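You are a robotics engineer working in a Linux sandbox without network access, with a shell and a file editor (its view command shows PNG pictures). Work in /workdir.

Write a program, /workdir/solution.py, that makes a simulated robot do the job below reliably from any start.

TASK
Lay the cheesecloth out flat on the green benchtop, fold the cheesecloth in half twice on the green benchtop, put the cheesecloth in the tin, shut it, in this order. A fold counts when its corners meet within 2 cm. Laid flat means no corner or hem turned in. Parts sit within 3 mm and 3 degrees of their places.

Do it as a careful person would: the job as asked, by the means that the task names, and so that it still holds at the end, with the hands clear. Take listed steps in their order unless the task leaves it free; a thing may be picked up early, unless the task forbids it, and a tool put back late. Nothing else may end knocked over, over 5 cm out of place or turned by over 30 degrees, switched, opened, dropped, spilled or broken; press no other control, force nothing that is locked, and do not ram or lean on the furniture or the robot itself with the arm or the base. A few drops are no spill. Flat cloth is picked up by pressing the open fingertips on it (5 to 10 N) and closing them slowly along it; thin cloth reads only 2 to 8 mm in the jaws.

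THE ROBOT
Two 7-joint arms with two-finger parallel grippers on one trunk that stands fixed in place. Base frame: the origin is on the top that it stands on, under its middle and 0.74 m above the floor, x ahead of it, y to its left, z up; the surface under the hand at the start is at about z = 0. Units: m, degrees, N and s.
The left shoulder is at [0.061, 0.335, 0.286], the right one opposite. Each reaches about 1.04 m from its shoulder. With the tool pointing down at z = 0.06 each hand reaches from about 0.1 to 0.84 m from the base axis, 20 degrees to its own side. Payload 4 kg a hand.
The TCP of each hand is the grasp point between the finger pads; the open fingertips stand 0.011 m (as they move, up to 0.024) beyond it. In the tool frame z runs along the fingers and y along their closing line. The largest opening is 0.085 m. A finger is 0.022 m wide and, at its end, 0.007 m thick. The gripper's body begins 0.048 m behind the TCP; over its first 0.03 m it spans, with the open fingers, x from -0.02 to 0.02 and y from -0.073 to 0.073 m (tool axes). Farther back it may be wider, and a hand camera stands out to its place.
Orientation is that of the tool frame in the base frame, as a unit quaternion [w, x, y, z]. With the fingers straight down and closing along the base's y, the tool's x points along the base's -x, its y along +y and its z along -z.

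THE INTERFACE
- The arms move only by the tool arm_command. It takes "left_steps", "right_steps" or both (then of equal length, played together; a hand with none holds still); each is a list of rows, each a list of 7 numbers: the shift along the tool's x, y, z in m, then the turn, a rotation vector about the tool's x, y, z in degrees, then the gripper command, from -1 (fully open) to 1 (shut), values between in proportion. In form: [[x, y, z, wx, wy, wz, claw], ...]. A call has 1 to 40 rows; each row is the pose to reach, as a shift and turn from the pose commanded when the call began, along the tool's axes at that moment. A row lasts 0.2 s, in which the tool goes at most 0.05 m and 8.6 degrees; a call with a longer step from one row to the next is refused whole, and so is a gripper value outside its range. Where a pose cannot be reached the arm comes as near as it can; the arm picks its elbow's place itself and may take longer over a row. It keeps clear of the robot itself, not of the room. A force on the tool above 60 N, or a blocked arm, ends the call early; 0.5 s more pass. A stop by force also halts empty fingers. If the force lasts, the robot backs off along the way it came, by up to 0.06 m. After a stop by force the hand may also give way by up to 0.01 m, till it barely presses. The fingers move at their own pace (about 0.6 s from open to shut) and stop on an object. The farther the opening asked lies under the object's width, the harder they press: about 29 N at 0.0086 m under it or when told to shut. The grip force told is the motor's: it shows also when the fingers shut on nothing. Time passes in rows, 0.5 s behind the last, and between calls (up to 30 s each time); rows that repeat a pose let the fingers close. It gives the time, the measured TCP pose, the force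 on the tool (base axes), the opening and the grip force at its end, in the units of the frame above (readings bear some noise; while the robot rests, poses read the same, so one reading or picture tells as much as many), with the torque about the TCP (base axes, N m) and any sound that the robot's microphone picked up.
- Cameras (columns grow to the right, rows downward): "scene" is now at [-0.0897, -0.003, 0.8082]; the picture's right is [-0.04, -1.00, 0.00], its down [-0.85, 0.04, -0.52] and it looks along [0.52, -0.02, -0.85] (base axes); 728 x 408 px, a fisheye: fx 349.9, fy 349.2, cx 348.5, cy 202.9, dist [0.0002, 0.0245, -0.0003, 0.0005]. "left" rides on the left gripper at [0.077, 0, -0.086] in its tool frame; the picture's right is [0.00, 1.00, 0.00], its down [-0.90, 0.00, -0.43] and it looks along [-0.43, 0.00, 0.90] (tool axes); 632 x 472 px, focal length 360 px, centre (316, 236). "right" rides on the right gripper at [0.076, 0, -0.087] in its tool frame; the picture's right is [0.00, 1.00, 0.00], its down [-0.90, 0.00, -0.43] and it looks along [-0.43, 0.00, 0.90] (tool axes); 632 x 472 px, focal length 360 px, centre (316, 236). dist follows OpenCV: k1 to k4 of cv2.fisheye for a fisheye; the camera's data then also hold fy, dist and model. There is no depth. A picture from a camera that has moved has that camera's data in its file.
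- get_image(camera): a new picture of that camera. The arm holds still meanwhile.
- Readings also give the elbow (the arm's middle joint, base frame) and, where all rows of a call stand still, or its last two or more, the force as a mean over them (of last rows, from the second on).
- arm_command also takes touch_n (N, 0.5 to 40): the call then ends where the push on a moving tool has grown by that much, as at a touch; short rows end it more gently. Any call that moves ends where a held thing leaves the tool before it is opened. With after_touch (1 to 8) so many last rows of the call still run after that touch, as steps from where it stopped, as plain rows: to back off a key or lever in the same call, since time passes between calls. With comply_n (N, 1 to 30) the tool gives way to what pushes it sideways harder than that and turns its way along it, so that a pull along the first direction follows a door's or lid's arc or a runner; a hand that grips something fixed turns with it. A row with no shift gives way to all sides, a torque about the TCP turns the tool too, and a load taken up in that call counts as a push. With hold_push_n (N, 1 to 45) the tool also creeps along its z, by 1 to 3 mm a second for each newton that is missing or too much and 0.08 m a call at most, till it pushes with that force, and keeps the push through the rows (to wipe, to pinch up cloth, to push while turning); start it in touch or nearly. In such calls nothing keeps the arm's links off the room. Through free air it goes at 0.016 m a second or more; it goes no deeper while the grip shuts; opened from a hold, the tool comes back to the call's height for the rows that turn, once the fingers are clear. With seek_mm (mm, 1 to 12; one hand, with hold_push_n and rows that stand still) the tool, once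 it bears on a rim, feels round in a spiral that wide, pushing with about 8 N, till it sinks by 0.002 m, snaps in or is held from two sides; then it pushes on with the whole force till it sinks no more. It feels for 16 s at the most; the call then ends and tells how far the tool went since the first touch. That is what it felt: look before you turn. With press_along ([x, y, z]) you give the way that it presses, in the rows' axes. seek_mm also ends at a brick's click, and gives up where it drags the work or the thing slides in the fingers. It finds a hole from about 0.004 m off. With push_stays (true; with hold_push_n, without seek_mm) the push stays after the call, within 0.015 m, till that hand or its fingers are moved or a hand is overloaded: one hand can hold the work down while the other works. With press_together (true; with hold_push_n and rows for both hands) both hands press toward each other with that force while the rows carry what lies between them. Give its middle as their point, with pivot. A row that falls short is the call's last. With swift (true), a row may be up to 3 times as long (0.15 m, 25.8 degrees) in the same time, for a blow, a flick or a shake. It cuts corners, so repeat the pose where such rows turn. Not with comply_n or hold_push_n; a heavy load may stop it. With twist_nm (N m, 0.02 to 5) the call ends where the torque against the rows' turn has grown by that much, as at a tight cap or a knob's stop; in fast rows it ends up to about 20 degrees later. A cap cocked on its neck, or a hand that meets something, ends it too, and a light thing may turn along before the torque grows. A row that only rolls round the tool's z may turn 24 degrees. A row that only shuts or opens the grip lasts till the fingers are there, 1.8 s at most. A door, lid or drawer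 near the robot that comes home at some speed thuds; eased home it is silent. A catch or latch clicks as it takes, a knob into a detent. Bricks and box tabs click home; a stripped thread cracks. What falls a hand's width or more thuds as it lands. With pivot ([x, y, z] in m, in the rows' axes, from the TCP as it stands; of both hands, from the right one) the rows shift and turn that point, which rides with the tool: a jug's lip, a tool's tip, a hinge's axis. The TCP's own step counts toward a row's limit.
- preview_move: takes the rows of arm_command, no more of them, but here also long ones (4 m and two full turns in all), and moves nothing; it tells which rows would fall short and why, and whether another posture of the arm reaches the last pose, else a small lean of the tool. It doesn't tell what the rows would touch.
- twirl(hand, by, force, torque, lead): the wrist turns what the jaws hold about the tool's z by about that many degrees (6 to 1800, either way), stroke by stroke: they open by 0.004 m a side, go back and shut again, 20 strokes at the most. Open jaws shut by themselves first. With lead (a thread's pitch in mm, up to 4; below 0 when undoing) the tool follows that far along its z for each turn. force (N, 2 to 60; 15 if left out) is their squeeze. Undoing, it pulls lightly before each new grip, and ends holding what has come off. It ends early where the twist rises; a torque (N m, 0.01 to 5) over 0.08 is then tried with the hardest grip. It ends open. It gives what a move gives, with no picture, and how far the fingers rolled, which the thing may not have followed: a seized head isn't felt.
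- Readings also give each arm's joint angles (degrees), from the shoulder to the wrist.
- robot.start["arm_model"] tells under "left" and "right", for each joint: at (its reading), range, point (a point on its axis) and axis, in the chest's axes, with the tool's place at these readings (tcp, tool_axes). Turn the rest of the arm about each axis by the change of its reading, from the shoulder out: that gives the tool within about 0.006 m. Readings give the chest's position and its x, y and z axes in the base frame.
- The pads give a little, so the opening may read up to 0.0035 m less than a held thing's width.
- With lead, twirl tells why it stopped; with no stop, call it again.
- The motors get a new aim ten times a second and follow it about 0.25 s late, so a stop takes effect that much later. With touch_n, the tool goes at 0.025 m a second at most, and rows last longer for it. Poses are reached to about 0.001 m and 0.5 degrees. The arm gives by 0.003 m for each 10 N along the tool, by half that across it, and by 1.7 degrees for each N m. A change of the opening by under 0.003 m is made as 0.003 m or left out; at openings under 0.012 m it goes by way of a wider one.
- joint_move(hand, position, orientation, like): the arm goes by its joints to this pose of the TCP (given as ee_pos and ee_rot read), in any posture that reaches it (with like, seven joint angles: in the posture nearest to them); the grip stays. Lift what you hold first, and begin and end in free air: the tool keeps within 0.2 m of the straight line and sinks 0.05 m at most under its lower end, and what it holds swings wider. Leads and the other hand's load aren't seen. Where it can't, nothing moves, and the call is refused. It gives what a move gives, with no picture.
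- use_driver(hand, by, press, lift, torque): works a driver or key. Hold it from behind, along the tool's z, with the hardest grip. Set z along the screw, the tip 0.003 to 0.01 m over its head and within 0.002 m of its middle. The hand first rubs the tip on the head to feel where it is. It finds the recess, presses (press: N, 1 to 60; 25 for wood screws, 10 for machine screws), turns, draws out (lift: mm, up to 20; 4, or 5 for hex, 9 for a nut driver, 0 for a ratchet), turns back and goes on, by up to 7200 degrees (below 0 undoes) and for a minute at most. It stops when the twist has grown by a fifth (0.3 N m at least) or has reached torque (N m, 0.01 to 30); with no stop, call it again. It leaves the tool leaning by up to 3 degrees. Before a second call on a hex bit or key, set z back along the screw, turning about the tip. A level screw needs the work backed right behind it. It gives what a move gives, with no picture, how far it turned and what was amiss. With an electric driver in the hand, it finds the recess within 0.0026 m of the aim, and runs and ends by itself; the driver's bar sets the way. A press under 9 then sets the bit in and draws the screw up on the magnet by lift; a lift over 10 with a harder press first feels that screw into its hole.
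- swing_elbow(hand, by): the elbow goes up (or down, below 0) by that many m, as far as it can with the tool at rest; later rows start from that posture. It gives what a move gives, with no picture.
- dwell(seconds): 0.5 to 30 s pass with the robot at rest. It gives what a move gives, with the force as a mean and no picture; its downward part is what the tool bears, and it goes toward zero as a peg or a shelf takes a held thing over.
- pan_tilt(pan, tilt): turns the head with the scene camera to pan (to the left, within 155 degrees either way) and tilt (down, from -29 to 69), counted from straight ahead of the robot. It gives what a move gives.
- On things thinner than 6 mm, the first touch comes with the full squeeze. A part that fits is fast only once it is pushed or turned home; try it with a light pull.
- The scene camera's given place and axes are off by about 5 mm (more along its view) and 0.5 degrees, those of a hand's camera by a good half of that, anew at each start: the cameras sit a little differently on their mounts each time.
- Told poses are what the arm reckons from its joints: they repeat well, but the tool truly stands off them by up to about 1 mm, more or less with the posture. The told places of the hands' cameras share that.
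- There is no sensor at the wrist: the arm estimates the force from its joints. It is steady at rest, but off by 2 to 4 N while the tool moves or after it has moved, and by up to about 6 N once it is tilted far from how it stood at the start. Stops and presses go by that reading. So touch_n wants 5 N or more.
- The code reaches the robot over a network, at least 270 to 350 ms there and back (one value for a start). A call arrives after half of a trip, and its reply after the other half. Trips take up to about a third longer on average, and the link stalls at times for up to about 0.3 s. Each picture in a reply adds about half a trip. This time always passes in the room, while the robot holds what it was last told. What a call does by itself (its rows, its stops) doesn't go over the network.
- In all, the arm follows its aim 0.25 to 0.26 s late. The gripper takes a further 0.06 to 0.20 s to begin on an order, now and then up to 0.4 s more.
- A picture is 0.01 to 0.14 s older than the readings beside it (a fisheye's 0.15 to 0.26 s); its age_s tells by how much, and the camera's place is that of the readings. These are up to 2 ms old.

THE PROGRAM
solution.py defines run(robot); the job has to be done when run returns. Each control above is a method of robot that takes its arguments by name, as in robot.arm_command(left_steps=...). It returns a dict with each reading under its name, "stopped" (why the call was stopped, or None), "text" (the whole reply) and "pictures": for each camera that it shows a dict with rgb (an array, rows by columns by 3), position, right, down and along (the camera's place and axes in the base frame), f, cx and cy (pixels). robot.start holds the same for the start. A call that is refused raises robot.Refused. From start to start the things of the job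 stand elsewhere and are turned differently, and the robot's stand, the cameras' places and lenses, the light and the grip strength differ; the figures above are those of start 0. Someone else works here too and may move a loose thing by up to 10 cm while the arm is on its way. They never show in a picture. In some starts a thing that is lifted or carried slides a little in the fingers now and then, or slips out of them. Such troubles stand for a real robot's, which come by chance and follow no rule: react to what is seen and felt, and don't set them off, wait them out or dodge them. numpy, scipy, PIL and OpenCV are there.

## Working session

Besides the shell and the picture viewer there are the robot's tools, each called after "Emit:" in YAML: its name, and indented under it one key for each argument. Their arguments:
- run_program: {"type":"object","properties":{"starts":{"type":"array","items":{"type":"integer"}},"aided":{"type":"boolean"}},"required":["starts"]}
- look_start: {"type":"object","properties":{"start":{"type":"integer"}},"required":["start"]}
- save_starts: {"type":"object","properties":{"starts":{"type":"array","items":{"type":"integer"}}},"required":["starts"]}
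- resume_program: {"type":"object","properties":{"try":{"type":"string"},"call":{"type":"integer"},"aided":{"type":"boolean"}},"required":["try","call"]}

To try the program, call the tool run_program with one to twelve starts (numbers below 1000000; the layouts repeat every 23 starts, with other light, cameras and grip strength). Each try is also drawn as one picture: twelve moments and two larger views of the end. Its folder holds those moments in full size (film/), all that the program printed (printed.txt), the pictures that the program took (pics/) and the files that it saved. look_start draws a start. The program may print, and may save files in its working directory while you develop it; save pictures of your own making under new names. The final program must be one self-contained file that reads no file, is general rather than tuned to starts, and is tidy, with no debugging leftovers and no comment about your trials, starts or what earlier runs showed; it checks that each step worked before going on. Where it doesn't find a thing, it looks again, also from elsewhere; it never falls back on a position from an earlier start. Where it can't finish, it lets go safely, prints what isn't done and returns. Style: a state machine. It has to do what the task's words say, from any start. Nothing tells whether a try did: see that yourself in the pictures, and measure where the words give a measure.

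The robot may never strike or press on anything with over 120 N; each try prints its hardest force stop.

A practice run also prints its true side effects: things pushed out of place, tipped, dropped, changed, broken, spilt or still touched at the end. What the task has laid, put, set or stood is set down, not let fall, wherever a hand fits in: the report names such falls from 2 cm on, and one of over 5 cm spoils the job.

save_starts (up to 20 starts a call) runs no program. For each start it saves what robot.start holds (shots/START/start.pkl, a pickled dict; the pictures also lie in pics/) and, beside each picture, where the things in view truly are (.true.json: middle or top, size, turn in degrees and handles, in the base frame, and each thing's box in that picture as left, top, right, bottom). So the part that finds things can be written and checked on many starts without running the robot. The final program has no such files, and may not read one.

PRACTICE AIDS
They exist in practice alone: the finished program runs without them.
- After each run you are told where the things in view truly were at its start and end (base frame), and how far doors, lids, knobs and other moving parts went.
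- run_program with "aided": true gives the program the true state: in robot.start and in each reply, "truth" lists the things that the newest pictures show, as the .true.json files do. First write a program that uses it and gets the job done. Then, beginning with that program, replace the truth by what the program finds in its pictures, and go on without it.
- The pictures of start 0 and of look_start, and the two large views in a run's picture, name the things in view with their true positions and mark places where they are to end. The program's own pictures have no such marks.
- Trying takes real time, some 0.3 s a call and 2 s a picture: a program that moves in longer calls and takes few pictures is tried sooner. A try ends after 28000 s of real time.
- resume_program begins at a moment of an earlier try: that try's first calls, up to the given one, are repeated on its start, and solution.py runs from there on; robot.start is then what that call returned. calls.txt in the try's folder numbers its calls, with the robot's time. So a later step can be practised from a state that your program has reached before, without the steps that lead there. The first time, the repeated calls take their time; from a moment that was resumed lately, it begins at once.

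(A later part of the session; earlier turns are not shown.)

```bash
cd /workdir; sed -n 1,300p src/4_job*
```

```text
# ---------------------------------------------------------------- the job

FLAT, HALF = (0.338, 0.368), (0.16, 0.192)
# The opening of jaws that are shut on nothing
EMPTY = 0.0006
# How far the top corner may seem from those under it: after one fold, after two, and in the tin
STRIP_GAP, PACKET_GAP, STOWED_GAP = 0.013, 0.017, 0.021
# No fresh attempt at folding is begun after so many seconds
TIME_LIMIT = 3600
STEPS = ("lay the cloth flat", "fold it once", "fold it again", "put it in the tin", "shut the tin")


class Job:
    """The state machine: each state is a method that returns the next one, or None at the end."""

    VISITS = {"survey": 14, "make_room": 10, "inspect": 250, "unfold": 20, "spread": 90, "check_flat": 80, "iron": 60,
              "fold_once": 25, "check_strip": 80, "fold_again": 25, "check_packet": 60, "pat": 40, "slide": 20,
              "stow": 20, "check_tin": 30, "take_out": 8, "bring_lid": 16, "shut": 10, "check_lid": 10, "finish": 2}

    def __init__(self, robot):
        self.robot = robot
        self.arms = Arms(robot)
        self.eyes = Eyes(robot, self.arms)
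        self.dice = np.random.default_rng(0)
        self.visits = Counter()
        self.done = 0
        self.folds = []
        self.place = self.cloth = self.corners = self.expected = self.sliding = self.top = None
        self.flaws, self.ironings, self.pats = [], 0, 0
        self.last_held, self.held_a_hem = None, False
        self.best_area, self.stalls = 0.0, 0

    def run(self):
        state = self.survey
        while state:
            name = state.__name__
            self.visits[name] += 1
            try:
                if self.visits[name] > self.VISITS[name]:
                    raise Stuck(f"'{name}' was tried too often")
                state = state()
            except (Setback, self.robot.Refused) as trouble:
                print(f"{name}: {trouble}")
                self.let_go()
                state = self.after(trouble)
            except Stuck as trouble:
                self.let_go()
                print(f"Stopped, as {trouble}. Not done: {', '.join(STEPS[self.done:])}.")
                return

    def after(self, trouble):
        """The state that looks at things anew after a setback."""
        if isinstance(trouble, Lost) or (self.place is None and self.done < 4):
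            return self.survey
        return self.bring_lid if self.done >= 4 else self.inspect

    # ------------------------------------------------------------ states

    def survey(self):
        eyes = self.eyes
        eyes.survey()
        if self.done >= 4:
            return self.bring_lid
        self.place, self.cloth = None, eyes.search_cloth()
        if eyes.hand is None:
            eyes.calibrate()
        eyes.tin, _ = eyes.measure(eyes.tin, False, eyes.hand)
        return self.make_room

    def make_room(self):
        """Choose where to spread the cloth, and move the lid aside if it lies there."""
        eyes = self.eyes
        heap = [bounding_rectangle(self.cloth.outline)] if self.cloth else []
        for place in workplaces(eyes)[::2]:
            free = clearance(place.outline(), eyes.lid.outline()) > LID_ROOM
            move = None if free else lid_move(eyes, [square(place.centre, place.yaw, CLOTH + 2 * LID_ROOM), *heap])
            if free or move:
                if move:
                    self.move_lid(*move, heap)
                self.place = place
                self.expected = (self.cloth.centre, place.yaw) if self.cloth else None
                return self.inspect
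        raise Stuck("there is no room to lay the cloth flat")

    def inspect(self):
        """Look at the cloth: is it a flat square, a strip that has been folded once, a packet, or none of these?"""
        self.cloth = self.look_at_cloth()
        if self.cloth is None:
            return self.check_tin
        shapes = ((FLAT, FLAT, self.check_flat), (FLAT, HALF, self.check_strip), (HALF, HALF, self.check_packet))
        for count, (long_side, short_side, check) in enumerate(shapes[:len(self.folds) + 1]):
            self.corners = self.cloth.shaped(long_side, short_side)
            if self.corners is not None and depth_inside(self.eyes.bench, self.corners).min() > 0:
                self.folds = self.folds[:count]
                return check
        return self.start_over()

    def unfold(self):
        """A packet that has turned out badly is opened by the top one of its loose corners."""
        tip = max(self.cloth.tips(), key=lambda tip: tip.xy @ sum(self.folds))
        self.folds = []
        options = [(pinch.cost, hand, pinch) for hand in HANDS for pinch in tip_pinches(hand, tip, 0, True)
                   if pinch.cost < 1 and fingers_fit(pinch, self.eyes)]
        if not options:
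            return self.spread
        self.expected, self.last_held = (self.place.centre, self.place.yaw), None
        self.pull_out(*min(options, key=lambda option: option[0])[1:])
        return self.inspect

    def spread(self):
        """Hang the cloth up by two tips and lay it down; tips that were hidden come out that way.

        Chance has the more say in the choice of tips the longer the cloth has not come out any wider.
        """
        self.stalls = 0 if self.cloth.area > self.best_area + 0.008 else self.stalls + 1
        self.best_area, self.ironings = max(self.best_area, self.cloth.area), 0
        layered = 0.36 < self.cloth.area / CLOTH ** 2 < 0.62

        def was_held(tip):
            return self.last_held is not None and np.linalg.norm(self.last_held - tip.xy, axis=1).min() < 0.07

        def bias(start, end):
            again = -1.0 if self.held_a_hem else math.inf if self.stalls else 1.5
            known = again if was_held(start) and was_held(end) else 0.0
            return known + 0.1 * min(self.stalls, 4) * self.dice.standard_normal()

        def top_only(tip):
            if was_held(tip):
                return layered and self.held_a_hem
            return layered and self.stalls > 0 and 65 < tip.opening < 130 and self.dice.random() < 0.7

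        grip = best_hem_grip(self.cloth, self.place, self.eyes, bias, top_only)
        self.expected, self.last_held, self.held_a_hem = (self.place.centre, self.place.yaw), None, False
        if grip is None or self.stalls % 5 == 4:
            self.pull_out(*self.single_pinch())
        else:
            self.pinch(grip[0])
            self.lay(grip[1])
        return self.inspect

    def check_flat(self):
        """See whether the cloth lies without a ridge, and with no corner or hem turned in."""
        self.flaws = self.cloth.flaws(self.corners)
        if len(self.cloth.creases(0.006)) > 300 or (self.flaws and self.ironings >= 2):
            return self.start_over()
        if self.flaws:
            return self.iron
        self.done, self.best_area = 1, 0.0
        return self.fold_once

    def iron(self):
        """Stroke turned corners and hems outward."""
        self.ironings += 1
        for edge, outward in self.flaws:
            options = [(stroke.cost + length(edge - SHOULDER[hand][:2]), hand, stroke) for hand in HANDS
                       for stroke in strokes_at(hand, edge, outward, 0.055 if self.folds else 0.072)
                       if stroke.cost < 1 and fingers_fit(stroke, self.eyes)]
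            if options:
                _, hand, stroke = min(options, key=lambda option: option[0])
                self.approach({hand: stroke.pose.but(xy=stroke.anchor, gap=0.0)})
                self.stroke({hand: stroke})
        return self.inspect

    def fold_once(self):
        fold = first_fold(self.corners, direction(self.place.yaw), self.eyes)
        if fold.cost == math.inf:
            return self.start_over()
        self.pinch(fold.pinches)
        self.fold_over(fold, FIRST)
        return self.inspect

    def check_strip(self):
        """See whether the corners meet at both ends of the strip."""
        loose = self.folds[0]
        self.flaws = self.cloth.flaws(self.corners)
        for aside in (leftward(loose), -leftward(loose)):
            corner = max(self.corners, key=lambda point: point @ (loose + aside))
            if self.eyes.corner(corner, unit(loose + aside)).gap() > (STRIP_GAP if self.ironings else 0.0085):
                self.flaws.append((corner - 0.014 * aside, heading(loose)))
        if self.flaws:
            return self.iron if self.ironings < 2 else self.start_over()
        self.done = 2
        return self.fold_again

    def fold_again(self):
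        def best(corners):
            return second_fold(corners, self.folds[0], self.eyes)

        fold = best(self.corners)[1]
        if fold.cost == math.inf:
            return self.make_way(shifts(), lambda corners, turn: best(corners)[0])
        self.pinch(fold.pinches)
        self.fold_over(fold, SECOND)
        return self.inspect

    def check_packet(self):
        """See whether the top corner of the packet meets the others."""
        if self.done < 3:
            verdict = self.judge_corner(PACKET_GAP + 0.003 * self.haste())
            if verdict != "meets":
                return self.pat if verdict == "sticks up" else self.start_over()
        self.done = 3
        return self.stow

    def pat(self):
        """Press down the top corner of the packet."""
        self.pats += 1
        outward, floor = unit(sum(self.folds)), self.eyes.floor_at(self.top)
        spots = [self.top - back * outward for back in (0.008, 0.016, 0.024)]
        options = [(cost + 20 * length(spot - self.top), hand, pose) for hand in HANDS for spot in spots
                   for yaw in yaw_choices(hand, spot, heading(outward), 45)
                   for cost, pose in [eased(hand, Pose(spot, floor + 0.004, yaw, 0.014))]
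                   if cost < 0.6 and (within_tin(pose, self.eyes) if floor else clear_of_boxes(pose, self.eyes))]
        if options:
            _, hand, pose = min(options, key=lambda option: option[0])
            self.approach({hand: pose})
            self.arms.move(Leg({hand: pose}, 0.01), touch=14)
            self.arms.lift([hand], 0.06)
        return self.check_tin if floor else self.check_packet

    def slide(self):
        """Press on the middle of the folded cloth and slide and turn it, as it is, to where the arms can go on with it."""
        arms, (hand, poses) = self.arms, self.sliding
        self.approach({hand: poses[0]})
        arms.move(Leg({hand: poses[0]}, 0.015))
        arms.send([arms.all([hand])] * 4, hold_push_n=6)
        for first in range(1, len(poses), 40):
            arms.send([{hand: pose.but(z=arms.pose[hand].z)} for pose in poses[first:first + 40]], hold_push_n=6)
        by, turn = arms.pose[hand].xy - poses[0].xy, arms.pose[hand].yaw - poses[0].yaw
        self.folds = [direction(heading(fold) + turn) for fold in self.folds]
        self.expected, self.last_held = (arms.pose[hand].xy, heading(self.folds[-1])), self.last_held + by
        arms.lift([hand], 0.05)
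        return self.inspect

    def stow(self):
        """Take the packet by its last crease and draw it over the rim into the tin."""
        across = self.folds[1]
        plan = plan_stowing(self.corners, across, self.eyes)
        if plan.cost > (3.0 if self.sliding else 0.25):
            return self.make_way(moves_to_tin(self.corners, across, self.eyes.tin),
                                 lambda corners, turn: plan_stowing(corners, direction(heading(across) + turn), self.eyes).cost)
        self.done, self.pats, hand = 2, 0, plan.hand
        self.pinch({hand: plan.pinch})
        halfway = between(self.arms.pose[hand], plan.path[0], 0.5).but(z=0.04)
        self.carry(*(Leg({hand: pose}, 0.015) for pose in (halfway, *plan.path[:3])))
        self.carry(*(Leg({hand: pose}, 0.012) for pose in plan.path[3:]))
        self.release([hand], 0.012 * plan.way, height=0.07)
        return self.check_tin

    def check_tin(self):
        """See whether the cloth lies inside the tin, and still folded."""
        eyes = self.eyes
        eyes.tin, view = eyes.measure(eyes.tin, False, eyes.hand)
        self.cloth = find_cloth_in_tin(view, Grid(eyes.tin.centre, 0.19, 0.001), eyes.tin, TIN_FLOOR + 0.005)
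        if self.cloth is None:
            self.expected = None
            return self.inspect
        self.corners = self.cloth.shaped(HALF, HALF)
        if len(self.folds) < 2 or self.corners is None:
            return self.take_out
        if self.done < 4:
            verdict = self.judge_corner(STOWED_GAP + 0.004 * self.haste())
            if verdict == "sticks up":
                return self.pat
            if verdict == "apart":
                print("check_tin: the corners have come apart")
                if self.haste() < 1:
                    return self.take_out
        self.done = 4
        return self.bring_lid

    def take_out(self):
        """The cloth lies in the tin, but not folded: back onto the benchtop with it."""
        if self.haste() >= 1:
            raise Stuck("the time is up")
        self.folds, self.done, self.best_area = [], 0, 0.0
        hand, tin = self.eyes.hand, self.eyes.tin
        spots = square(tin.centre, tin.yaw, 0.12)
        anchor = min([*spots, *(spots + np.roll(spots, 1, axis=0)) / 2, tin.centre], key=lambda spot: length(spot - self.cloth.centre))
        self.expected = self.place.centre, self.place.yaw
        self.pull_out(hand, min(pinches_at(hand, anchor, tin.yaw, TOP_LAYER), key=lambda pinch: pinch.cost))
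        return self.inspect

    def bring_lid(self):
        """Get the lid onto the benchtop within reach of the hand at the tin."""
        eyes = self.eyes
        on_tin = clearance(eyes.lid.outline(), eyes.tin.outline()) < 0.005
        effort = max(lid_grip(eyes.hand, eyes.lid, self.seat())[0], viewpoint(eyes.hand, eyes.lid.centre, LID_PLATE + 0.42, eyes.lid.yaw, 90.0)[0])
        if not on_tin and effort < 0.5 + 0.05 * self.visits["bring_lid"]:
            return self.shut
        move = lid_move(eyes, [], eyes.hand)
        if move is None:
            raise Stuck("the lid is out of reach")
        self.move_lid(*move, [])
        return self.check_tin if on_tin else self.bring_lid

    def shut(self):
        """Measure the tin and the lid with the same camera, and lower the one into the other."""
```

```bash
cd /workdir; sed -n 300,600p src/4_job*
```

```text
        """Measure the tin and the lid with the same camera, and lower the one into the other."""
        eyes, hand = self.eyes, self.eyes.hand
        eyes.tin, _ = eyes.measure(eyes.tin, False, hand)
        eyes.lid, _ = eyes.measure(eyes.lid, True, hand)
        if lid_grip(hand, eyes.lid, self.seat())[0] > 1.5:
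            return self.bring_lid
        self.carry_lid(hand, self.seat(), TIN_RIM + 0.01)
        return self.check_lid

    def check_lid(self):
        """See whether the lid sits level, low and square in the tin."""
        eyes, seat = self.eyes, self.seat()
        lid = eyes.lid = eyes.measure(eyes.lid, True, eyes.hand)[0]
        if (length(lid.centre - seat.centre) > 0.008 or abs(wrap(lid.yaw - seat.yaw, 90)) > 3
                or lid.z > seat.z + 0.0035 or lid.tilt() > 1.2):
            raise Setback("the lid does not sit in the tin")
        self.done = 5
        return self.finish

    def finish(self):
        with suppress(Setback):
            self.arms.travel({hand: rest_pose(hand) for hand in HANDS})
        print("Done: the cloth is folded twice and lies in the shut tin.")

    # ------------------------------------------------------------ handling the cloth

    def look_at_cloth(self):
        """The cloth as a hand camera sees it from above, or None where it is not on the benchtop."""
        eyes, cloth = self.eyes, None
        for attempt in range(4):
            if self.expected is None:
                cloth = eyes.search_cloth()
                if cloth is None:
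                    return None
                self.expected = cloth.centre, self.place.yaw
            centre, yaw = self.expected
            height = (0.6, 0.5, 0.42)[len(self.folds)] if attempt == 0 else 0.62
            view = eyes.look_down(centre, height, yaw, 180.0)
            if eyes.boxes_moved(view):
                raise Lost("the tin or the lid has moved")
            cloth = eyes.cloth_in(view, centre, 0.36, 0.001)
            if cloth and (cloth.whole or attempt >= 2):
                return cloth
            if cloth:
                a, b, c, _ = bounding_rectangle(cloth.outline)
                self.expected = (a + c) / 2, heading(min(b - a, c - b, key=length))
            else:
                self.expected = None
        return cloth

    def judge_corner(self, limit):
        """Whether the packet's top corner "meets" the others, lies "apart" from them, or "sticks up" and wants a pat."""
        self.folds = [crease_of(self.corners, fold)[1] for fold in self.folds]
        outward = unit(sum(self.folds))
        corner = self.eyes.corner(max(self.corners, key=lambda point: point @ outward), outward)
        self.top = corner.top
        if corner.gap() > limit:
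            return "apart"
        distance = math.hypot(0.7 * corner.gap(), self.eyes.top_height(corner, outward))
        if distance > 0.016 and self.pats < (1 if distance < limit + 0.003 else 2):
            return "sticks up"
        return "meets" if distance < limit + 0.003 else "apart"

    def haste(self):
        """From 0 to 1 as the time runs out; the checks then leave less room for error."""
        return min(1.0, ramp(self.arms.reading["t"], 0.4 * TIME_LIMIT, TIME_LIMIT))

    def approach(self, poses):
        """Bring these hands over their poses, and the other one out of the way."""
        idle = {hand: rest_pose(hand) for hand in HANDS if hand not in poses}
        self.arms.travel({**idle, **{hand: pose.but(z=0.065) for hand, pose in poses.items()}})

    def pinch(self, pinches):
        """Press the open fingers on the cloth, close them along it, and make sure that they hold it."""
        arms = self.arms
        grip = min((pinch.grip for pinch in pinches.values()), key=lambda grip: grip.push)
        self.approach({hand: pinch.pose for hand, pinch in pinches.items()})
        arms.move({hand: pinch.pose.but(z=0.002 + tip_height(pinch.pose.gap, grip.tilt) if grip.rock else 0.006) for hand, pinch in pinches.items()}, touch=14)
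        if max(arms.pose[hand].z for hand in pinches) > 0.035:
            raise Setback("the fingers met something above the cloth")
        arms.send([arms.all(pinches)] * (5 if grip.rock else 4), hold_push_n=grip.push)
        closing = [{hand: pinch.closing(arms.pose[hand], share) for hand, pinch in pinches.items()}
                   for share in (*np.linspace(0, 1, 9 if grip.rock else 5)[1:], 1.0)]
        if arms.send(closing, hold_push_n=grip.push)[0] < len(closing) - 1:
            raise Setback("the fingers were stopped as they closed")
        arms.move(Leg({hand: arms.pose[hand].but(z=arms.pose[hand].z + 0.02, lean=pinch.untilted() if grip.rock else arms.pose[hand].lean)
                       for hand, pinch in pinches.items()}, 0.01 if grip.rock else 0.04), within=1.0)
        if min(map(arms.opening, pinches)) < EMPTY:
            raise Setback("the fingers closed on nothing")

    def carry(self, *legs):
        """Move with a load, which must stay in the fingers."""
        hands = {hand for leg in legs for hand in leg.poses}
        if not self.arms.move(*legs, watch=True) or min(map(self.arms.opening, hands)) < EMPTY:
            raise Setback("the load slipped out of the fingers")

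    def release(self, hands, sweep, slide=0.0, height=0.04):
        """Open the fingers, sliding meanwhile, and sweep on to tip the pleat that they held outward."""
        opened = {hand: pose.shifted(slide) for hand, pose in self.arms.all(hands, gap=max(0.03, 2 * length(slide))).items()}
        swept = {hand: pose.shifted(sweep) for hand, pose in opened.items()}
        self.arms.move(Leg(opened, rows=3), Leg(swept, 0.008), {hand: pose.but(z=height) for hand, pose in swept.items()})

    def smooth_hem(self, holds, outward):
        """Iron the pleats out of the hem that the hands have just let go of at these poses."""
        strokes = {}
        for hand, pose in holds.items():
            options = strokes_at(hand, pose.xy + (BITE + 0.004) * outward, heading(outward), STROKE.bite)
            stroke = min(options, key=lambda option: abs(option.pose.yaw - pose.yaw))
            if abs(stroke.pose.yaw - pose.yaw) < 45 and stroke.cost < 1 and fingers_fit(stroke, self.eyes):
                strokes[hand] = stroke
        if strokes:
            self.stroke(strokes)

    def stroke(self, strokes):
        """Press the shut fingers on the cloth and open them so that only the outer one moves."""
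        arms = self.arms
        shut = {hand: stroke.pose.but(xy=stroke.anchor, gap=0.0) for hand, stroke in strokes.items()}
        arms.move(Leg({hand: pose.but(z=0.04) for hand, pose in shut.items()}, rows=3),
                  Leg({hand: pose.but(z=0.007 + 0.002 * len(self.folds) ** 2) for hand, pose in shut.items()}, 0.015))
        arms.send([arms.all(strokes)] * 4, hold_push_n=STROKE.push)
        arms.send([{hand: arms.pose[hand].shifted((stroke.pose.xy - stroke.anchor) * share, gap=stroke.pose.gap * share,
                                                  z=arms.pose[hand].z - retreat(stroke.pose.gap * share))
                    for hand, stroke in strokes.items()} for share in (*np.linspace(0.125, 1, 8), 1.0)],
                  hold_push_n=STROKE.push)
        arms.lift(strokes, 0.04)

    def lay(self, yaws):
        """Hang the cloth up, draw it taut between the hands, and lay it down away from the robot."""
        arms, place = self.arms, self.place

        def poses(span, stage):
            return {hand: place.holding(hand, span, yaws[hand], stage)[1] for hand in HANDS}

        def held_span():
            return length(arms.pose["left"].xy - arms.pose["right"].xy)

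        top = place.stages()[0]
        room = min(clearance(place.outline(), box.outline()) for box in (self.eyes.tin, self.eyes.lid))
        widest = next((span for span in np.arange(min(WIDEST_HOLD, CLOTH + 2 * room - 0.06), CLOTH, -0.02)
                       if all(place.holding(hand, span, yaws[hand], top)[0] < 0.8 for hand in HANDS)), CLOTH)
        self.carry(Leg(arms.all(z=0.1), 0.025))
        if held_span() < NARROWEST_HOLD:
            apart = unit(arms.pose["left"].xy - arms.pose["right"].xy) * (NARROWEST_HOLD - held_span()) / 2
            if not arms.move(Leg({hand: arms.pose[hand].shifted(SIDE[hand] * apart) for hand in HANDS}, 0.004), touch=8):
                self.open_and_rise(["right"], 0.04, 0.03)
                arms.travel({"right": rest_pose("right")})
                return self.trail("left")
        self.carry(Leg(poses(np.clip(held_span() - 0.008, NARROWEST_HOLD, widest), top), 0.03))
        span = widest if arms.move(Leg(poses(widest, top), 0.004), touch=6) else held_span() - 0.006
        a_hem = span < CLOTH - 0.005
        self.carry(*(Leg(poses(span, stage), 0.025 if stage[0] else 0.01)
                     for stage in place.stages(HEM_DROP if a_hem else DIAGONAL_DROP)))
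        holds = arms.all()
        self.last_held = np.array([pose.xy for pose in holds.values()])
        self.release(HANDS, 0.02 * direction(place.yaw))
        if a_hem:
            self.smooth_hem(holds, direction(place.yaw))

    def single_pinch(self):
        """A hand and a good tip for it alone, or else the middle of the cloth."""
        options = [(pinch.cost - tip.merit + 0.2 * self.dice.standard_normal(), hand, pinch) for tip in self.cloth.tips()
                   for hand in HANDS for pinch in tip_pinches(hand, tip, 0, self.stalls % 2 == 1)]
        options += [(pinch.cost + 2, hand, pinch) for hand in HANDS for inward in (0, 90)
                    for pinch in pinches_at(hand, self.cloth.centre, inward, TOP_LAYER)]
        options = [option for option in options if option[2].cost < 1.2 and fingers_fit(option[2], self.eyes)]
        if not options:
            raise Stuck("the cloth is out of reach")
        return min(options, key=lambda option: option[0])[1:]

    def pull_out(self, hand, pinch):
        """Hang the cloth up by one point and trail it slantwise over the workplace."""
        self.pinch({hand: pinch})
        self.trail(hand)

    def trail(self, hand):
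        middle = easiest_yaw(hand, self.place.centre)
        yaw = float(np.clip(self.arms.pose[hand].yaw, middle - 90, middle + 90))
        path = [eased(hand, Pose(self.place.point(ahead, SIDE[hand] * left), z, yaw, 0.0), z < 0.1)[1]
                for ahead, left, z in ((-0.13, -0.15, 0.40), (0.0, 0.0, 0.2), (0.1, 0.13, 0.04), (0.12, 0.15, 0.008))]
        self.carry(Leg({hand: eased(hand, self.arms.pose[hand].but(z=0.3, lean=(0.0, 0.0)), False)[1]}, 0.03),
                   Leg({hand: path[0]}, 0.03, arc=True), *(Leg({hand: pose}, 0.025) for pose in path[1:]))
        self.release([hand], 0.02 * direction(self.place.yaw))

    def fold_over(self, fold, style):
        """Carry the pinched hem over, so high that the cloth hangs and drags nothing along."""
        self.folds.append(fold.across)
        self.expected = fold.outline.mean(axis=0), heading(fold.across)
        self.sliding, self.ironings, self.pats = None, 0, 0
        self.last_held, self.held_a_hem = fold.outline[2:], len(self.folds) == 1
        starts = self.arms.all(fold.pinches)
        self.carry(*(Leg({hand: between(starts[hand], top, share).but(z=z) for hand, top in fold.tops.items()}, 0.02)
                     for share, z in ((0.35, 0.48 * style.height), (1.0, style.height))),
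                   *(Leg({hand: between(fold.tops[hand], goal, share).but(z=z + 0.0002 * length(goal.lean))
                          for hand, goal in fold.goals.items()}, step)
                     for share, z, step in ((0.6, 0.48 * style.height, 0.02), (0.94, style.rest + 0.012, 0.02), (1.0, style.rest, 0.007))))
        self.release(list(fold.pinches), style.sweep * fold.across, style.slide * fold.across)

    def make_way(self, moves, cost_there):
        """The state that goes on where the next step cannot be done as the folded cloth lies."""
        self.sliding = plan_sliding(self.corners, moves, cost_there, self.eyes)
        return self.slide if self.sliding else self.start_over()

    def start_over(self):
        """The state that begins to lay the cloth flat anew."""
        self.done = 0
        if self.haste() >= 1:
            raise Stuck("the time is up")
        if len(self.folds) == 2 and self.cloth.area < 0.4 * CLOTH ** 2:
            return self.unfold
        self.folds = []
        return self.spread

    # ------------------------------------------------------------ handling the lid

    def seat(self):
        """The lid as it lies in the shut tin."""
        return replace(self.eyes.tin, size=LID, z=TIN_RIM + LID_PLATE - LID_PLUG, slope=(0.0, 0.0))

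    def move_lid(self, hand, spot, obstacles):
        """Put the lid on a free spot, carrying it no higher than the things on the way demand."""
        eyes = self.eyes
        eyes.lid, _ = eyes.measure(eyes.lid, True, hand)
        _, start, end = lid_grip(hand, eyes.lid, spot)
        free = all(clearance(outline, other) > 0.005 for _, outline in lid_way(hand, eyes.lid, start, end)
                   for other in (eyes.tin.outline(), *obstacles))
        self.carry_lid(hand, spot, 0.015 if free else 0.075)

    def carry_lid(self, hand, goal, height):
        """Take the lid by its knob, carry it with its underside at that height, and set it down at the goal."""
        arms, eyes = self.arms, self.eyes
        _, start, end = lid_grip(hand, eyes.lid, goal)
        arms.travel({hand: start.but(z=start.z + 0.042)})
        if not arms.move({hand: start}, touch=14):
            raise Setback("the fingers met something at the knob")
        arms.move(Leg({hand: start.but(gap=KNOB + 0.01)}), Leg({hand: start.but(gap=0.0)}, rows=2))
        if abs(arms.opening(hand) - KNOB) > 0.004:
            raise Setback("the knob is not between the fingers")
        start, end = start.but(gap=0.0), end.but(gap=0.0)
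        above = max(end.z - goal.z + LID_PLATE + height, start.z + 0.012)
        try:
            self.carry(Leg({hand: start.but(z=above)}, 0.015),
                       *(Leg({hand: pose.but(z=above)}, 0.025) for pose, _ in lid_way(hand, eyes.lid, start, end)[1:]),
                       Leg({hand: end.but(z=min(above, end.z + 0.014))}, 0.015, rows=3))
        except Setback:
            eyes.lid = replace(eyes.lid, centre=arms.pose[hand].xy, yaw=eyes.lid.yaw + arms.pose[hand].yaw - start.yaw)
            raise
        eyes.lid = goal
        arms.move(Leg({hand: end.but(z=end.z - 0.001)}, 0.003), touch=20)
        self.open_and_rise([hand], 0.075, 0.1)

    # ------------------------------------------------------------ letting go

    def open_and_rise(self, hands, gap, by):
        self.arms.move(Leg(self.arms.all(hands, gap=gap), rows=2), within=1.0)
        self.arms.lift(hands, by)

    def let_go(self):
        """Lower whatever the hands hold until it rests, open them and lift them clear."""
        arms = self.arms
        try:
            for hand in HANDS:
                if arms.gap[hand] == 0 and arms.opening(hand) > EMPTY and arms.pose[hand].z > 0.015:
                    arms.move({hand: arms.pose[hand].but(z=min(arms.pose[hand].z, 0.12))}, within=1.0)
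                    arms.move({hand: arms.pose[hand].but(z=0.012)}, touch=14, within=1.0)
            for hand in HANDS:
                if arms.pose[hand].z < 0.13 or arms.gap[hand] == 0:
                    self.open_and_rise([hand], max(arms.gap[hand], arms.opening(hand) + 0.03), max(0.0, 0.13 - arms.pose[hand].z))
        except (Setback, self.robot.Refused) as trouble:
            print(f"letting go: {trouble}")


def run(robot):
    Job(robot).run()
```

```bash
cd /workdir; cat src/2_see*
```

```text
# ---------------------------------------------------------------- pictures

def disc(radius):
    size = 2 * int(round(radius)) + 1
    return cv2.getStructuringElement(cv2.MORPH_ELLIPSE, (size, size))


def morph(mask, operation, radius):
    return cv2.morphologyEx(mask.astype(np.uint8), operation, disc(radius)).astype(bool)


def largest_contour(mask):
    contours = cv2.findContours(mask.astype(np.uint8), cv2.RETR_EXTERNAL, cv2.CHAIN_APPROX_NONE)[0]
    return max(contours, key=cv2.contourArea)[:, 0] if contours else None


class Colours:
    """What each pixel shows, from its log(G/R), log(G/B) and log(R) relative to the benchtop's."""

    def __init__(self, values, valid):
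        self.values, self.valid = values, valid
        self.not_red, self.not_blue, self.light = np.moveaxis(values, -1, 0)
        bright = self.light > 0.62
        self.green = valid & ~bright & (self.not_red > -0.15) & (self.not_blue > -0.14)
        self.blue = valid & ~self.green & (self.not_blue - 0.6 * self.not_red < -0.11) & (self.not_red > -0.34)
        self.warm = valid & ~self.blue & (bright | (self.not_red < -0.17))
        self.pale = self.warm & (self.light > 0.25)


class Grid:
    """A square raster on a level plane."""

    def __init__(self, centre, reach, step):
        self.step, self.origin = step, np.asarray(centre) - reach
        ticks = np.arange(0, 2 * reach, step)
        self.points = np.stack(np.meshgrid(ticks, ticks), axis=-1) + self.origin

    def world(self, cells):
        return self.origin + np.asarray(cells, float) * self.step

    def cells(self, points):
        return np.round((np.asarray(points) - self.origin) / self.step).astype(np.int32)

    def fill(self, polygon):
        mask = np.zeros(self.points.shape[:2], np.uint8)
        return cv2.fillPoly(mask, [self.cells(polygon)], 1).astype(bool)


class View:
    """One picture, with its camera's pose and the parts of the robot that may hide things."""

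    def __init__(self, picture, bench_colour, robot_balls, on_hand):
        self.lens, self.robot_balls = picture, robot_balls
        self.told_position = np.array(picture["position"], float)
        self.told_axes = np.array([picture[name] for name in ("right", "down", "along")], float).T
        self.correct(np.zeros(6))
        red, green, blue = np.moveaxis(np.log(cv2.GaussianBlur(np.float32(picture["rgb"]), (0, 0), 0.7) + 3), -1, 0)
        values = np.stack([green - red, green - blue, red], axis=-1)
        valid = np.ones(red.shape, bool)
        if on_hand:
            valid[int(FINGER_ROW * len(valid)):] = False
        self.bench_colour = self.find_bench_colour(values[valid][::5], bench_colour)
        self.colours = Colours(np.float32(values - self.bench_colour), valid)

    @staticmethod
    def find_bench_colour(samples, known):
        if known is None:
            lit = samples[samples[:, 2] > math.log(35)]
            greenness = lit[:, 0] + lit[:, 1]
            known = np.median(lit[greenness >= np.percentile(greenness, 90)], axis=0)
        alike = np.abs(samples[:, :2] - known[:2]).max(axis=1) < 0.07
        return np.median(samples[alike], axis=0) if alike.mean() > 0.05 else known

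    def correct(self, error):
        """Allow for the way that the camera sits on its mount: a shift and a turn in its own axes."""
        self.position = self.told_position + self.told_axes @ error[:3]
        self.axes = self.told_axes @ Rotation.from_rotvec(error[3:]).as_matrix()

    def pixels(self, points, z):
        lens = self.lens
        x, y, depth = np.moveaxis((np.insert(points, 2, z, axis=-1) - self.position) @ self.axes, -1, 0)
        if lens.get("model") == "fisheye":
            radius = np.hypot(x, y) + 1e-9
            angle = np.arctan2(radius, depth)
            scale = angle * (1 + sum(k * angle ** (2 * n + 2) for n, k in enumerate(lens["dist"]))) / radius
        else:
            scale = 1 / np.maximum(depth, 1e-3)
        return np.stack([lens["cx"] + lens["f"] * x * scale, lens["cy"] + lens.get("fy", lens["f"]) * y * scale], -1)

    def on_plane(self, pixels, z, slope=(0.0, 0.0), through=(0.0, 0.0)):
        """Where the rays of a hand camera's pixels meet a plane."""
        lens = self.lens
        rays = np.insert((pixels - [lens["cx"], lens["cy"]]) / lens["f"], 2, 1.0, axis=-1) @ self.axes.T
        normal = np.array([-slope[0], -slope[1], 1.0])
        reach = (np.array([*through, z]) - self.position) @ normal / (rays @ normal)
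        return self.position[:2] + rays[..., :2] * reach[..., None]

    def shadow(self, point, z):
        """Where the line of sight through a point meets the level z, and how much it magnifies."""
        scale = (self.position[2] - z) / (self.position[2] - point[2])
        return self.position[:2] + (point[:2] - self.position[:2]) * scale, scale

    def cover(self, box, margin):
        """The part of the benchtop that a box hides."""
        base = box.outline(margin)
        top = [self.shadow(np.array([*corner, box.z]), 0.0)[0] for corner in base]
        return hull(base, top)

    def sample(self, points, z):
        where = self.pixels(points, z).astype(np.float32)
        valid = cv2.remap(self.colours.valid.astype(np.float32), where, None, cv2.INTER_LINEAR) > 0.99
        return Colours(cv2.remap(self.colours.values, where, None, cv2.INTER_LINEAR), valid)

    def from_above(self, grid, z):
        """The picture as seen from straight above, without what the robot hides."""
        seen = self.sample(grid.points, z)
        hidden = np.zeros(seen.valid.shape, np.uint8)
        for ball in self.robot_balls[self.robot_balls[:, 2] < self.position[2] - 0.12]:
            centre, scale = self.shadow(ball, z)
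            radius = (1.15 * ball[3] + 0.005) * scale / grid.step
            cv2.circle(hidden, tuple(map(int, grid.cells(centre))), int(radius), 1, -1)
        return Colours(seen.values, seen.valid & (hidden == 0))


def mount_error(views, boxes):
    """How a hand camera sits on its mount, found by matching the benchtop between its pictures."""
    grid = Grid(np.mean([view.position[:2] for view in views], axis=0), 0.42, 0.0015)
    patch, play = 24, 9
    marks, usable = [], []
    for view in views:
        seen = view.from_above(grid, 0.0)
        bench = morph(morph(seen.green, cv2.MORPH_CLOSE, 7), cv2.MORPH_ERODE, 4) & seen.valid
        for box in boxes:
            bench &= ~grid.fill(view.cover(box, 0.02))
        usable.append(cv2.erode(bench.astype(np.uint8), np.ones((2 * patch + 1,) * 2, np.uint8), borderValue=0))
        stains = cv2.GaussianBlur(np.ascontiguousarray(seen.not_red), (0, 0), 1.0)
        marks.append(stains - cv2.GaussianBlur(stains, (0, 0), 8))
    matches = []
    for i, j in itertools.combinations(range(len(views)), 2):
        pairs, edge = [], patch + play
        for row, column in itertools.product(range(edge, len(grid.points) - edge, 16), repeat=2):
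            if usable[i][row, column] and usable[j][row, column]:
                fit = cv2.matchTemplate(marks[j][row - edge:row + edge + 1, column - edge:column + edge + 1],
                                        marks[i][row - patch:row + patch + 1, column - patch:column + patch + 1],
                                        cv2.TM_CCOEFF_NORMED)
                _, best, _, (x, y) = cv2.minMaxLoc(fit)
                if best > 0.7 and 0 < x < 2 * play and 0 < y < 2 * play:
                    fine = [(a - b) / (2 * (a + b - 2 * best) - 1e-9)
                            for a, b in ((fit[y, x - 1], fit[y, x + 1]), (fit[y - 1, x], fit[y + 1, x]))]
                    pairs.append([[column, row], [column + x - play + fine[0], row + y - play + fine[1]]])
        if pairs:
            places = grid.world(pairs)
            matches.append((i, j, views[i].pixels(places[:, 0], 0.0), views[j].pixels(places[:, 1], 0.0)))
    usual = np.array([0.003] * 3 + [0.005] * 3)

    def misfit(scaled):
        for view in views:
            view.correct(scaled * usual)
        apart = [(views[i].on_plane(a, 0.0) - views[j].on_plane(b, 0.0)).ravel() / 0.001 for i, j, a, b in matches]
        return np.concatenate(apart + [scaled])

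    return least_squares(misfit, np.zeros(6), loss="soft_l1").x * usual


# ---------------------------------------------------------------- finding the bench, the tin and the lid

def find_bench(view):
    grid = Grid((0.3, 0.0), 1.1, 0.004)
    green = morph(view.from_above(grid, 0.0).green, cv2.MORPH_OPEN, 4)
    _, labels, stats, _ = cv2.connectedComponentsWithStats(green.astype(np.uint8))
    large = np.flatnonzero(stats[:, cv2.CC_STAT_AREA] * grid.step ** 2 > 0.01)
    cells = np.argwhere(np.isin(labels, large) & green)[:, ::-1]
    return bounding_rectangle(grid.world(cells)) if len(cells) * grid.step ** 2 > 0.2 else None


def refine_bench(bench, views):
    """Move each side of the benchtop's outline onto the edge that the hand camera sees."""
    lines, across = [], np.arange(-0.04, 0.04, 0.001)
    for a, b in sides(bench):
        out, shares, offsets = -leftward(unit(b - a)), [], []
        along = np.linspace(0.03, 0.97, 120)
        for view in views:
            seen = view.sample((a + np.outer(along, b - a))[:, None] + across[:, None] * out, 0.0)
            floor = ~seen.green & ~seen.blue & ~seen.pale
            clean = seen.valid.all(axis=1) & seen.green[:, :8].all(axis=1) & (floor[:, -8:].mean(axis=1) > 0.7)
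            shares += list(along[clean])
            offsets += list(across[0] + 0.001 * seen.green[clean].sum(axis=1))
        start = slope = 0.0
        if len(offsets) >= 15:
            start, slope = least_squares(lambda p: np.append(p[0] + p[1] * np.array(shares) - offsets, p[1] * 0.1),
                                         [np.median(offsets), 0.0], loss="cauchy", f_scale=0.002).x
        lines.append((a + start * out, b + (start + slope) * out))
    return np.array([crossing(lines[k - 1], lines[k]) for k in range(4)])


def crossing(first, second):
    (a, b), (c, d) = first, second
    return a + (b - a) * np.linalg.solve(np.column_stack([b - a, c - d]), c - a)[0]


def search_box(view, is_lid, near, reach, z):
    """The best place for the lid or the tin within reach of a point, or None where nothing fits."""
    size = LID if is_lid else TIN
    grid = Grid(near, reach + 0.22, 0.004)
    seen = view.from_above(grid, z)
    own = seen.blue if is_lid else seen.pale
    inside = np.float32(own) - seen.green - (seen.pale if is_lid else seen.blue)
    outside = np.float32(seen.green) - own
    seen_at_all = np.float32(seen.valid)
    stamp, best = Grid((0.0, 0.0), 0.202, 0.004), (0.0, None)
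    allowed = np.linalg.norm(grid.points - near, axis=-1) < reach
    for yaw in np.arange(0, 90, 5.0):
        body = np.float32(stamp.fill(square(np.zeros(2), yaw, size)))
        ring = stamp.fill(square(np.zeros(2), yaw, size + 0.04)) - body
        body, ring = body / body.sum(), ring / ring.sum()
        score = cv2.filter2D(inside, -1, body) + 0.6 * cv2.filter2D(outside, -1, ring)
        score /= 0.3 + 0.7 * cv2.filter2D(seen_at_all, -1, body)
        _, top, _, cell = cv2.minMaxLoc(score * allowed)
        if top > best[0]:
            best = top, Box(grid.world(cell), yaw, size, z)
    return best[1] if best[0] > 0.75 else None


def fit_box(view, guess, is_lid):
    """Fit the rim of the tin, or the lid's plate with its height and slope, to a close picture."""
    colours = view.colours
    own = morph(colours.blue if is_lid else colours.valid & ~colours.green & ~colours.blue, cv2.MORPH_OPEN, 2)
    other = morph(colours.valid & ~own if is_lid else colours.green, cv2.MORPH_OPEN, 2)
    border = (own & morph(other, cv2.MORPH_DILATE, 1)) | (other & morph(own, cv2.MORPH_DILATE, 1))
    pixels = np.argwhere(border)[:, ::-1].astype(float)

    def box_of(p):
        return replace(guess, centre=p[:2], yaw=math.degrees(p[2]), z=p[3], slope=p[4:6])

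    def local(p, chosen):
        box = box_of(p)
        places = view.on_plane(chosen, box.z, box.slope, box.centre) - box.centre
        ahead = direction(box.yaw)
        return np.column_stack([places @ way * math.hypot(1, way @ box.slope) for way in (ahead, leftward(ahead))])

    def misfit(p, chosen):
        freedom = np.array([0.02, 0.02, 0.02]) if is_lid else np.array([20.0, 20.0, 20.0])
        return np.append(np.abs(local(p, chosen)).max(axis=1) - guess.size / 2, (p[3:] - [guess.z, 0, 0]) * freedom)

    p = np.array([*guess.centre, math.radians(guess.yaw), guess.z, 0.0, 0.0])
    for band in (0.03, 0.012, 0.004, 0.003):
        place = np.abs(local(p, pixels))
        chosen = pixels[(np.abs(place.max(axis=1) - guess.size / 2) < band) & (place.min(axis=1) < 0.105)]
        if len(chosen) < 150:
            return None
        p = least_squares(misfit, p, args=(chosen,), loss="soft_l1", f_scale=band / 5, x_scale="jac").x
    place = local(p, chosen)
    on_each_axis = [np.sum(np.abs(place[:, k]) > np.abs(place[:, 1 - k])) for k in (0, 1)]
    return box_of(p) if min(on_each_axis) > 60 else None


# ---------------------------------------------------------------- finding the cloth

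@dataclass
class Tip:
    """A point of the cloth's outline that may be a corner."""
    xy: np.ndarray
    inward: float
    opening: float
    arc: float
    merit: float


class Cloth:
    """The cloth's silhouette in one picture."""

    def __init__(self, grid, seen, contour):
        self.grid, self.seen = grid, seen
        points = anticlockwise(grid.world(contour))
        self.mask = grid.fill(points)
        self.area = cv2.contourArea(points.astype(np.float32))
        self.centre = grid.points[self.mask].mean(axis=0)
        self.whole = not (morph(self.mask, cv2.MORPH_DILATE, 3) & ~seen.valid).any()
        run = np.append(0, np.cumsum([length(b - a) for a, b in sides(points)]))
        even = np.arange(0, run[-1], 0.002)
        points = np.column_stack([np.interp(even, run[:-1], points[:, k], period=run[-1]) for k in (0, 1)])
        self.outline = (np.roll(points, 1, axis=0) + points + np.roll(points, -1, axis=0)) / 3
        self.girth = 0.002 * len(self.outline)

    def angles(self, span):
        """At each point of the outline, the heading of the stretch ahead and the inner angle."""
        ahead, behind = (np.roll(self.outline, shift, axis=0) - self.outline for shift in (-span, span))
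        forward = np.degrees(np.arctan2(ahead[:, 1], ahead[:, 0]))
        return forward, (np.degrees(np.arctan2(behind[:, 1], behind[:, 0])) - forward) % 360

    def tips(self):
        """The points where the outline juts out; sharp right angles have the most merit."""
        (_, fine), (forward, middle), (_, coarse) = (self.angles(span) for span in (4, 12, 24))
        blend, found = (fine + middle) / 2, []
        for k in np.flatnonzero(middle < 150):
            if blend[k] <= blend.take(range(k - 8, k + 9), mode="wrap").min():
                merit = 1 - ramp(fine[k], 110, 175) - abs(middle[k] - 92) / 120 - abs(coarse[k] - 90) / 150
                found.append(Tip(self.outline[k], forward[k] + middle[k] / 2, middle[k], 0.002 * k, merit))
        return sorted(found, key=lambda tip: -tip.merit)

    def tip_toward(self, way):
        return self.outline[(self.outline @ way).argmax()]

    def corners(self):
        """The corners of the four-sided figure that fits the outline, from the hems next to them."""
        corners = bounding_rectangle(self.outline)
        for band, stretch in ((0.04, 1.0), (0.015, 1.0), (0.007, 0.13)):
            hems = []
            for a, b in sides(corners):
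                ahead = unit(b - a)
                along, across = (self.outline - a) @ ahead, (self.outline - a) @ leftward(ahead)
                near = (np.abs(across) < band) & (along > 0.025) & (along < length(b - a) - 0.025)
                hems.append([self.line(near & (np.abs(along - end) < stretch), (a, b)) for end in (0, length(b - a))])
            corners = np.array([crossing(hems[k - 1][1], hems[k][0]) for k in range(4)])
        return corners

    def line(self, chosen, otherwise):
        if chosen.sum() < 15:
            return otherwise
        fit = cv2.fitLine(np.float32(self.outline[chosen] * 1000), cv2.DIST_L1, 0, 0.01, 0.01)[:, 0]
        return fit[2:] / 1000, fit[2:] / 1000 + fit[:2]

    def blunting(self, corners):
        """How far each of these corners lies from the outline."""
        return np.array([np.linalg.norm(self.outline - corner, axis=1).min() for corner in corners])

    def waviness(self, corners):
        """How far the outline strays from the four-sided figure."""
        return float(np.abs(depth_inside(corners, self.outline)).max())

    def shaped(self, long_side, short_side):
        """The corners if the silhouette is a rectangle, but for turned corners, with sides in these ranges."""
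        if not self.whole or self.area < 0.9 * long_side[0] * short_side[0]:
            return None
        try:
            corners = self.corners()
        except np.linalg.LinAlgError:
            return None
        lengths = np.array([length(b - a) for a, b in sides(corners)])
        lengths = lengths if lengths[::2].sum() > lengths[1::2].sum() else np.roll(lengths, 1)
        sized = all(low < side < high for side, (low, high) in zip(lengths, (long_side, short_side) * 2))
        skew = abs(length(corners[0] - corners[2]) - length(corners[1] - corners[3]))
        return corners if sized and skew < 0.03 and self.blunting(corners).max() < 0.045 else None

    def flaws(self, corners):
        """Where the outline falls short of the rectangle: points on the rectangle, with the outward heading."""
        found = [(corner, heading(unit(corner - corners[k - 1]) + unit(corner - corners[(k + 1) % 4])))
                 for k, corner in enumerate(corners) if self.blunting(corners)[k] > 0.0095]
        for a, b in sides(corners):
            hem = np.linspace(a + 0.04 * unit(b - a), b - 0.04 * unit(b - a), 30)
            missing = self.blunting(hem)
            if missing.max() > 0.011:
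                found.append((hem[missing.argmax()], heading(b - a) - 90))
        return found

    def creases(self, margin):
        """Where the cloth shades itself, more than the margin inside its outline."""
        light = cv2.GaussianBlur(np.ascontiguousarray(self.seen.light), (0, 0), 1.2)
        shade = cv2.morphologyEx(light, cv2.MORPH_BLACKHAT, disc(10))
        return self.grid.points[(shade > 0.13) & morph(self.mask, cv2.MORPH_ERODE, margin / self.grid.step)]

    def edges(self):
        """Where a close picture shows the edge of a layer: lines that stand out from the grain."""
        seen, cell = self.seen, 0.001 / self.grid.step
        light = cv2.GaussianBlur(seen.light + 0.5 * seen.not_red - 0.3 * seen.not_blue, (0, 0), 0.5 * cell)
        valid = morph(seen.valid, cv2.MORPH_ERODE, 2 * cell)
        slope = np.hypot(*np.gradient(light)) * valid
        slope /= np.median(slope[self.mask & valid])
        count, labels = cv2.connectedComponents(np.uint8(slope > 2.8))
        strong = np.bincount(labels[slope > 4.5], minlength=count) > 2 * cell ** 2
        return strong[labels] | (valid & ~self.mask)

    def top_corner(self, outward):
        """The silhouette's tip in that direction, and the top layer's: from there a wedge runs inward over no edge."""
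        stamp = Grid((0.0, 0.0), 0.1, self.grid.step)
        wedge = stamp.fill([left * leftward(outward) - back * outward
                            for back, left in ((0.002, 0.0), (0.04, 0.02), (0.095, 0.02), (0.095, -0.02), (0.04, -0.02))])
        crossed = cv2.filter2D(np.float32(self.edges()), -1, np.float32(wedge), borderType=cv2.BORDER_CONSTANT)
        clear = self.grid.points[self.mask & (crossed * self.grid.step ** 2 < 3e-6)]
        tip = self.tip_toward(outward)
        if len(clear) == 0:
            return tip, self.centre
        return tip, clear[(np.linalg.norm(clear - tip, axis=1) - 2 * clear @ outward).argmin()]


def find_cloth(view, grid, bench, boxes, z=0.002):
    """The largest pale thing on the benchtop that is none of the boxes."""
    seen = view.from_above(grid, z)
    cell = 0.001 / grid.step
    free = morph(grid.fill(bench), cv2.MORPH_DILATE, 4 * cell) | (seen.light > 0.4)
    free &= depth_inside(bench, grid.points) > -0.12
    for box in boxes:
        free &= ~grid.fill(view.cover(box, 0.005))
    core = morph(seen.pale & free, cv2.MORPH_OPEN, 2)
    near_core = morph(core, cv2.MORPH_CLOSE, 10 * cell) | morph(core, cv2.MORPH_DILATE, 2 * cell)
    contour = largest_contour(near_core & seen.warm & free & (grid.fill(bench) | seen.pale))
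    if contour is None or cv2.contourArea(contour) * grid.step ** 2 < 0.003:
        return None
    return Cloth(grid, seen, contour)


def find_cloth_in_tin(view, grid, tin, z):
    """The cloth on the tin's floor, which it is redder or yellower than."""
    seen = view.from_above(grid, z)
    cell = 0.001 / grid.step
    floor = grid.fill(tin.outline(-0.008)) & seen.valid
    warmth = cv2.GaussianBlur(seen.not_blue - 1.2 * seen.not_red, (0, 0), 2)
    low, high = np.percentile(warmth[floor], (10, 75)) if floor.any() else (0.0, 0.0)
    contour = largest_contour(morph(floor & (warmth > (low + high) / 2), cv2.MORPH_OPEN, 3 * cell))
    if high - low < 0.035 or contour is None or cv2.contourArea(contour) * grid.step ** 2 < 0.003:
        return None
    return Cloth(grid, seen, contour)


@dataclass
class Corner:
    """A corner of folded cloth as a camera sees it on a level: the silhouette's tip and the top layer's."""
    tip: np.ndarray
    top: np.ndarray
    level: float
    hand: str
    camera: np.ndarray

    def gap(self):
        return length(self.tip - self.top)

    def slant(self):
        """How far the line of sight to the top layer's tip goes sideways as it rises."""
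        return (self.camera[:2] - self.top) / (self.camera[2] - self.level)


class Eyes:
    """Takes the pictures and keeps track of the benchtop, the tin and the lid."""

    def __init__(self, robot, arms):
        self.robot, self.arms = robot, arms
        self.bench_colour, self.mount = {}, {}
        self.bench = self.tin = self.lid = self.hand = self.watcher = None

    def view(self, camera):
        picture = self.robot.get_image(camera=camera)["pictures"][camera]
        balls = np.vstack([POST_BALLS[POST_BALLS[:, 2] < 0.33], *map(self.arms.balls, HANDS)])
        view = View(picture, self.bench_colour.get(camera), balls, camera in HANDS)
        view.correct(self.mount.get(camera, np.zeros(6)))
        self.bench_colour.setdefault(camera, view.bench_colour)
        return view

    def overviews(self):
        """Scene pictures with the arms out of the way, from one direction of the head after another."""
        self.arms.travel({hand: rest_pose(hand, 65) for hand in HANDS})
        for pan, tilt in ((0, 62), (30, 55), (-30, 55), (0, 45)):
            self.arms.take(self.robot.pan_tilt(pan=pan, tilt=tilt))
            yield self.view("scene")

    def look_down(self, target, height, yaw=0.0, period=30.0, hand=None):
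        """A picture from straight above the target, by the calibrated hand if that reaches."""
        options = {each: viewpoint(each, target, height, yaw, period) for each in ([hand] if hand else HANDS)}
        hand = self.watcher = min(options, key=lambda each: options[each][0] - 0.7 * (each == self.hand))
        self.arms.travel({each: options[each][1] if each == hand else rest_pose(each) for each in HANDS})
        return self.view(hand)

    def survey(self):
        """Find the benchtop, the tin and the lid in the scene camera's pictures."""
        tin = lid = None
        for view in self.overviews():
            self.bench = find_bench(view) if self.bench is None else self.bench
            if self.bench is not None:
                tin = tin or search_box(view, False, self.bench.mean(axis=0), 0.65, TIN_RIM / 2)
                lid = lid or search_box(view, True, self.bench.mean(axis=0), 0.65, LID_PLATE)
            if lid and self.tin and clearance(lid.outline(), self.tin.outline()) < 0:
                tin = self.tin
            if tin and lid:
                self.tin, self.lid = replace(tin, z=TIN_RIM), lid
                return
        raise Setback("the benchtop, the tin or the lid is not to be seen")

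    def calibrate(self):
        """Learn how the camera of the hand nearest to the tin sits, and where the benchtop ends."""
        hand = self.hand = min(HANDS, key=lambda each: abs(length(self.tin.centre - SHOULDER[each][:2]) - 0.4))
        middle = np.array([0.38, 0.08 * SIDE[hand]])
        easy = easiest_yaw(hand, middle)
        views = [self.look_down(middle + shift, height, easy + turn, 360.0, hand) for shift, height, turn in (
            ((0.04, 0.0), 0.55, 85 * SIDE[hand]), ((-0.04, 0.0), 0.38, 0.0), ((0.0, 0.08 * SIDE[hand]), 0.5, -85 * SIDE[hand]))]
        self.mount[hand] = mount_error(views, [self.tin, self.lid])
        for view in views:
            view.correct(self.mount[hand])
        self.bench = refine_bench(self.bench, views)

    def measure(self, box, is_lid, hand):
        """The tin or the lid as a close picture shows it, and that picture."""
        for _ in range(3):
            view = self.look_down(box.centre, box.z + 0.42, box.yaw, 90.0, hand)
            found = search_box(view, is_lid, box.centre, 0.14, box.z)
            if found is None:
                break
            aimed, box = length(found.centre - box.centre) < 0.04, found
            fitted = fit_box(view, found, is_lid)
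            if fitted and aimed:
                lies_flat = is_lid and abs(fitted.z - LID_PLATE) < 0.005 and fitted.tilt() < 1.5
                return replace(fitted, z=LID_PLATE, slope=(0.0, 0.0)) if lies_flat else fitted, view
        raise Lost("the lid is not where it was" if is_lid else "the tin is not where it was")

    def boxes_moved(self, view):
        """Whether bare benchtop shows where the tin or the lid should be."""
        for box in (self.tin, self.lid):
            grid = Grid(box.centre, 0.18, 0.004)
            if view.from_above(grid, box.z).green[grid.fill(box.outline(-0.02))].mean() > 0.04:
                return True
        return False

    def cloth_in(self, view, centre, reach, step):
        return find_cloth(view, Grid(centre, reach, step), self.bench, [self.tin, self.lid])

    def floor_at(self, point):
        return TIN_FLOOR if depth_inside(self.tin.outline(), point) > 0 else 0.0

    def corner(self, place, outward, back=0.008, hand=None):
        """A corner of the folded cloth in a close picture, taken from that far inward."""
        view = self.look_down(place - back * outward, 0.21, heading(outward) + 90, 180.0, hand)
        grid, floor = Grid(place - 0.05 * outward, 0.13, 0.0005), self.floor_at(place)
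        level = floor + 0.007
        if floor:
            cloth = find_cloth_in_tin(view, grid, self.tin, level)
        else:
            cloth = find_cloth(view, grid, self.bench, [self.tin, self.lid], level)
        if cloth is None:
            raise Setback("the corner of the cloth is not where it was")
        return Corner(*cloth.top_corner(outward), level, self.watcher, view.position)

    def top_height(self, above, outward):
        """How high the top layer's tip stands over the lowest layer, from a second picture that is taken aslant."""
        aslant = self.corner(above.top, outward, 0.12, above.hand)
        rise = (aslant.top - above.top) @ outward / ((above.slant() - aslant.slant()) @ outward)
        return max(0.0, rise + 0.004)

    def search_cloth(self):
        """Where the scene camera sees the cloth on the benchtop, or None."""
        for view in self.overviews():
            cloth = self.cloth_in(view, self.bench.mean(axis=0), 0.75, 0.002)
            if cloth and cloth.area > 0.008:
                return cloth
        return None
```

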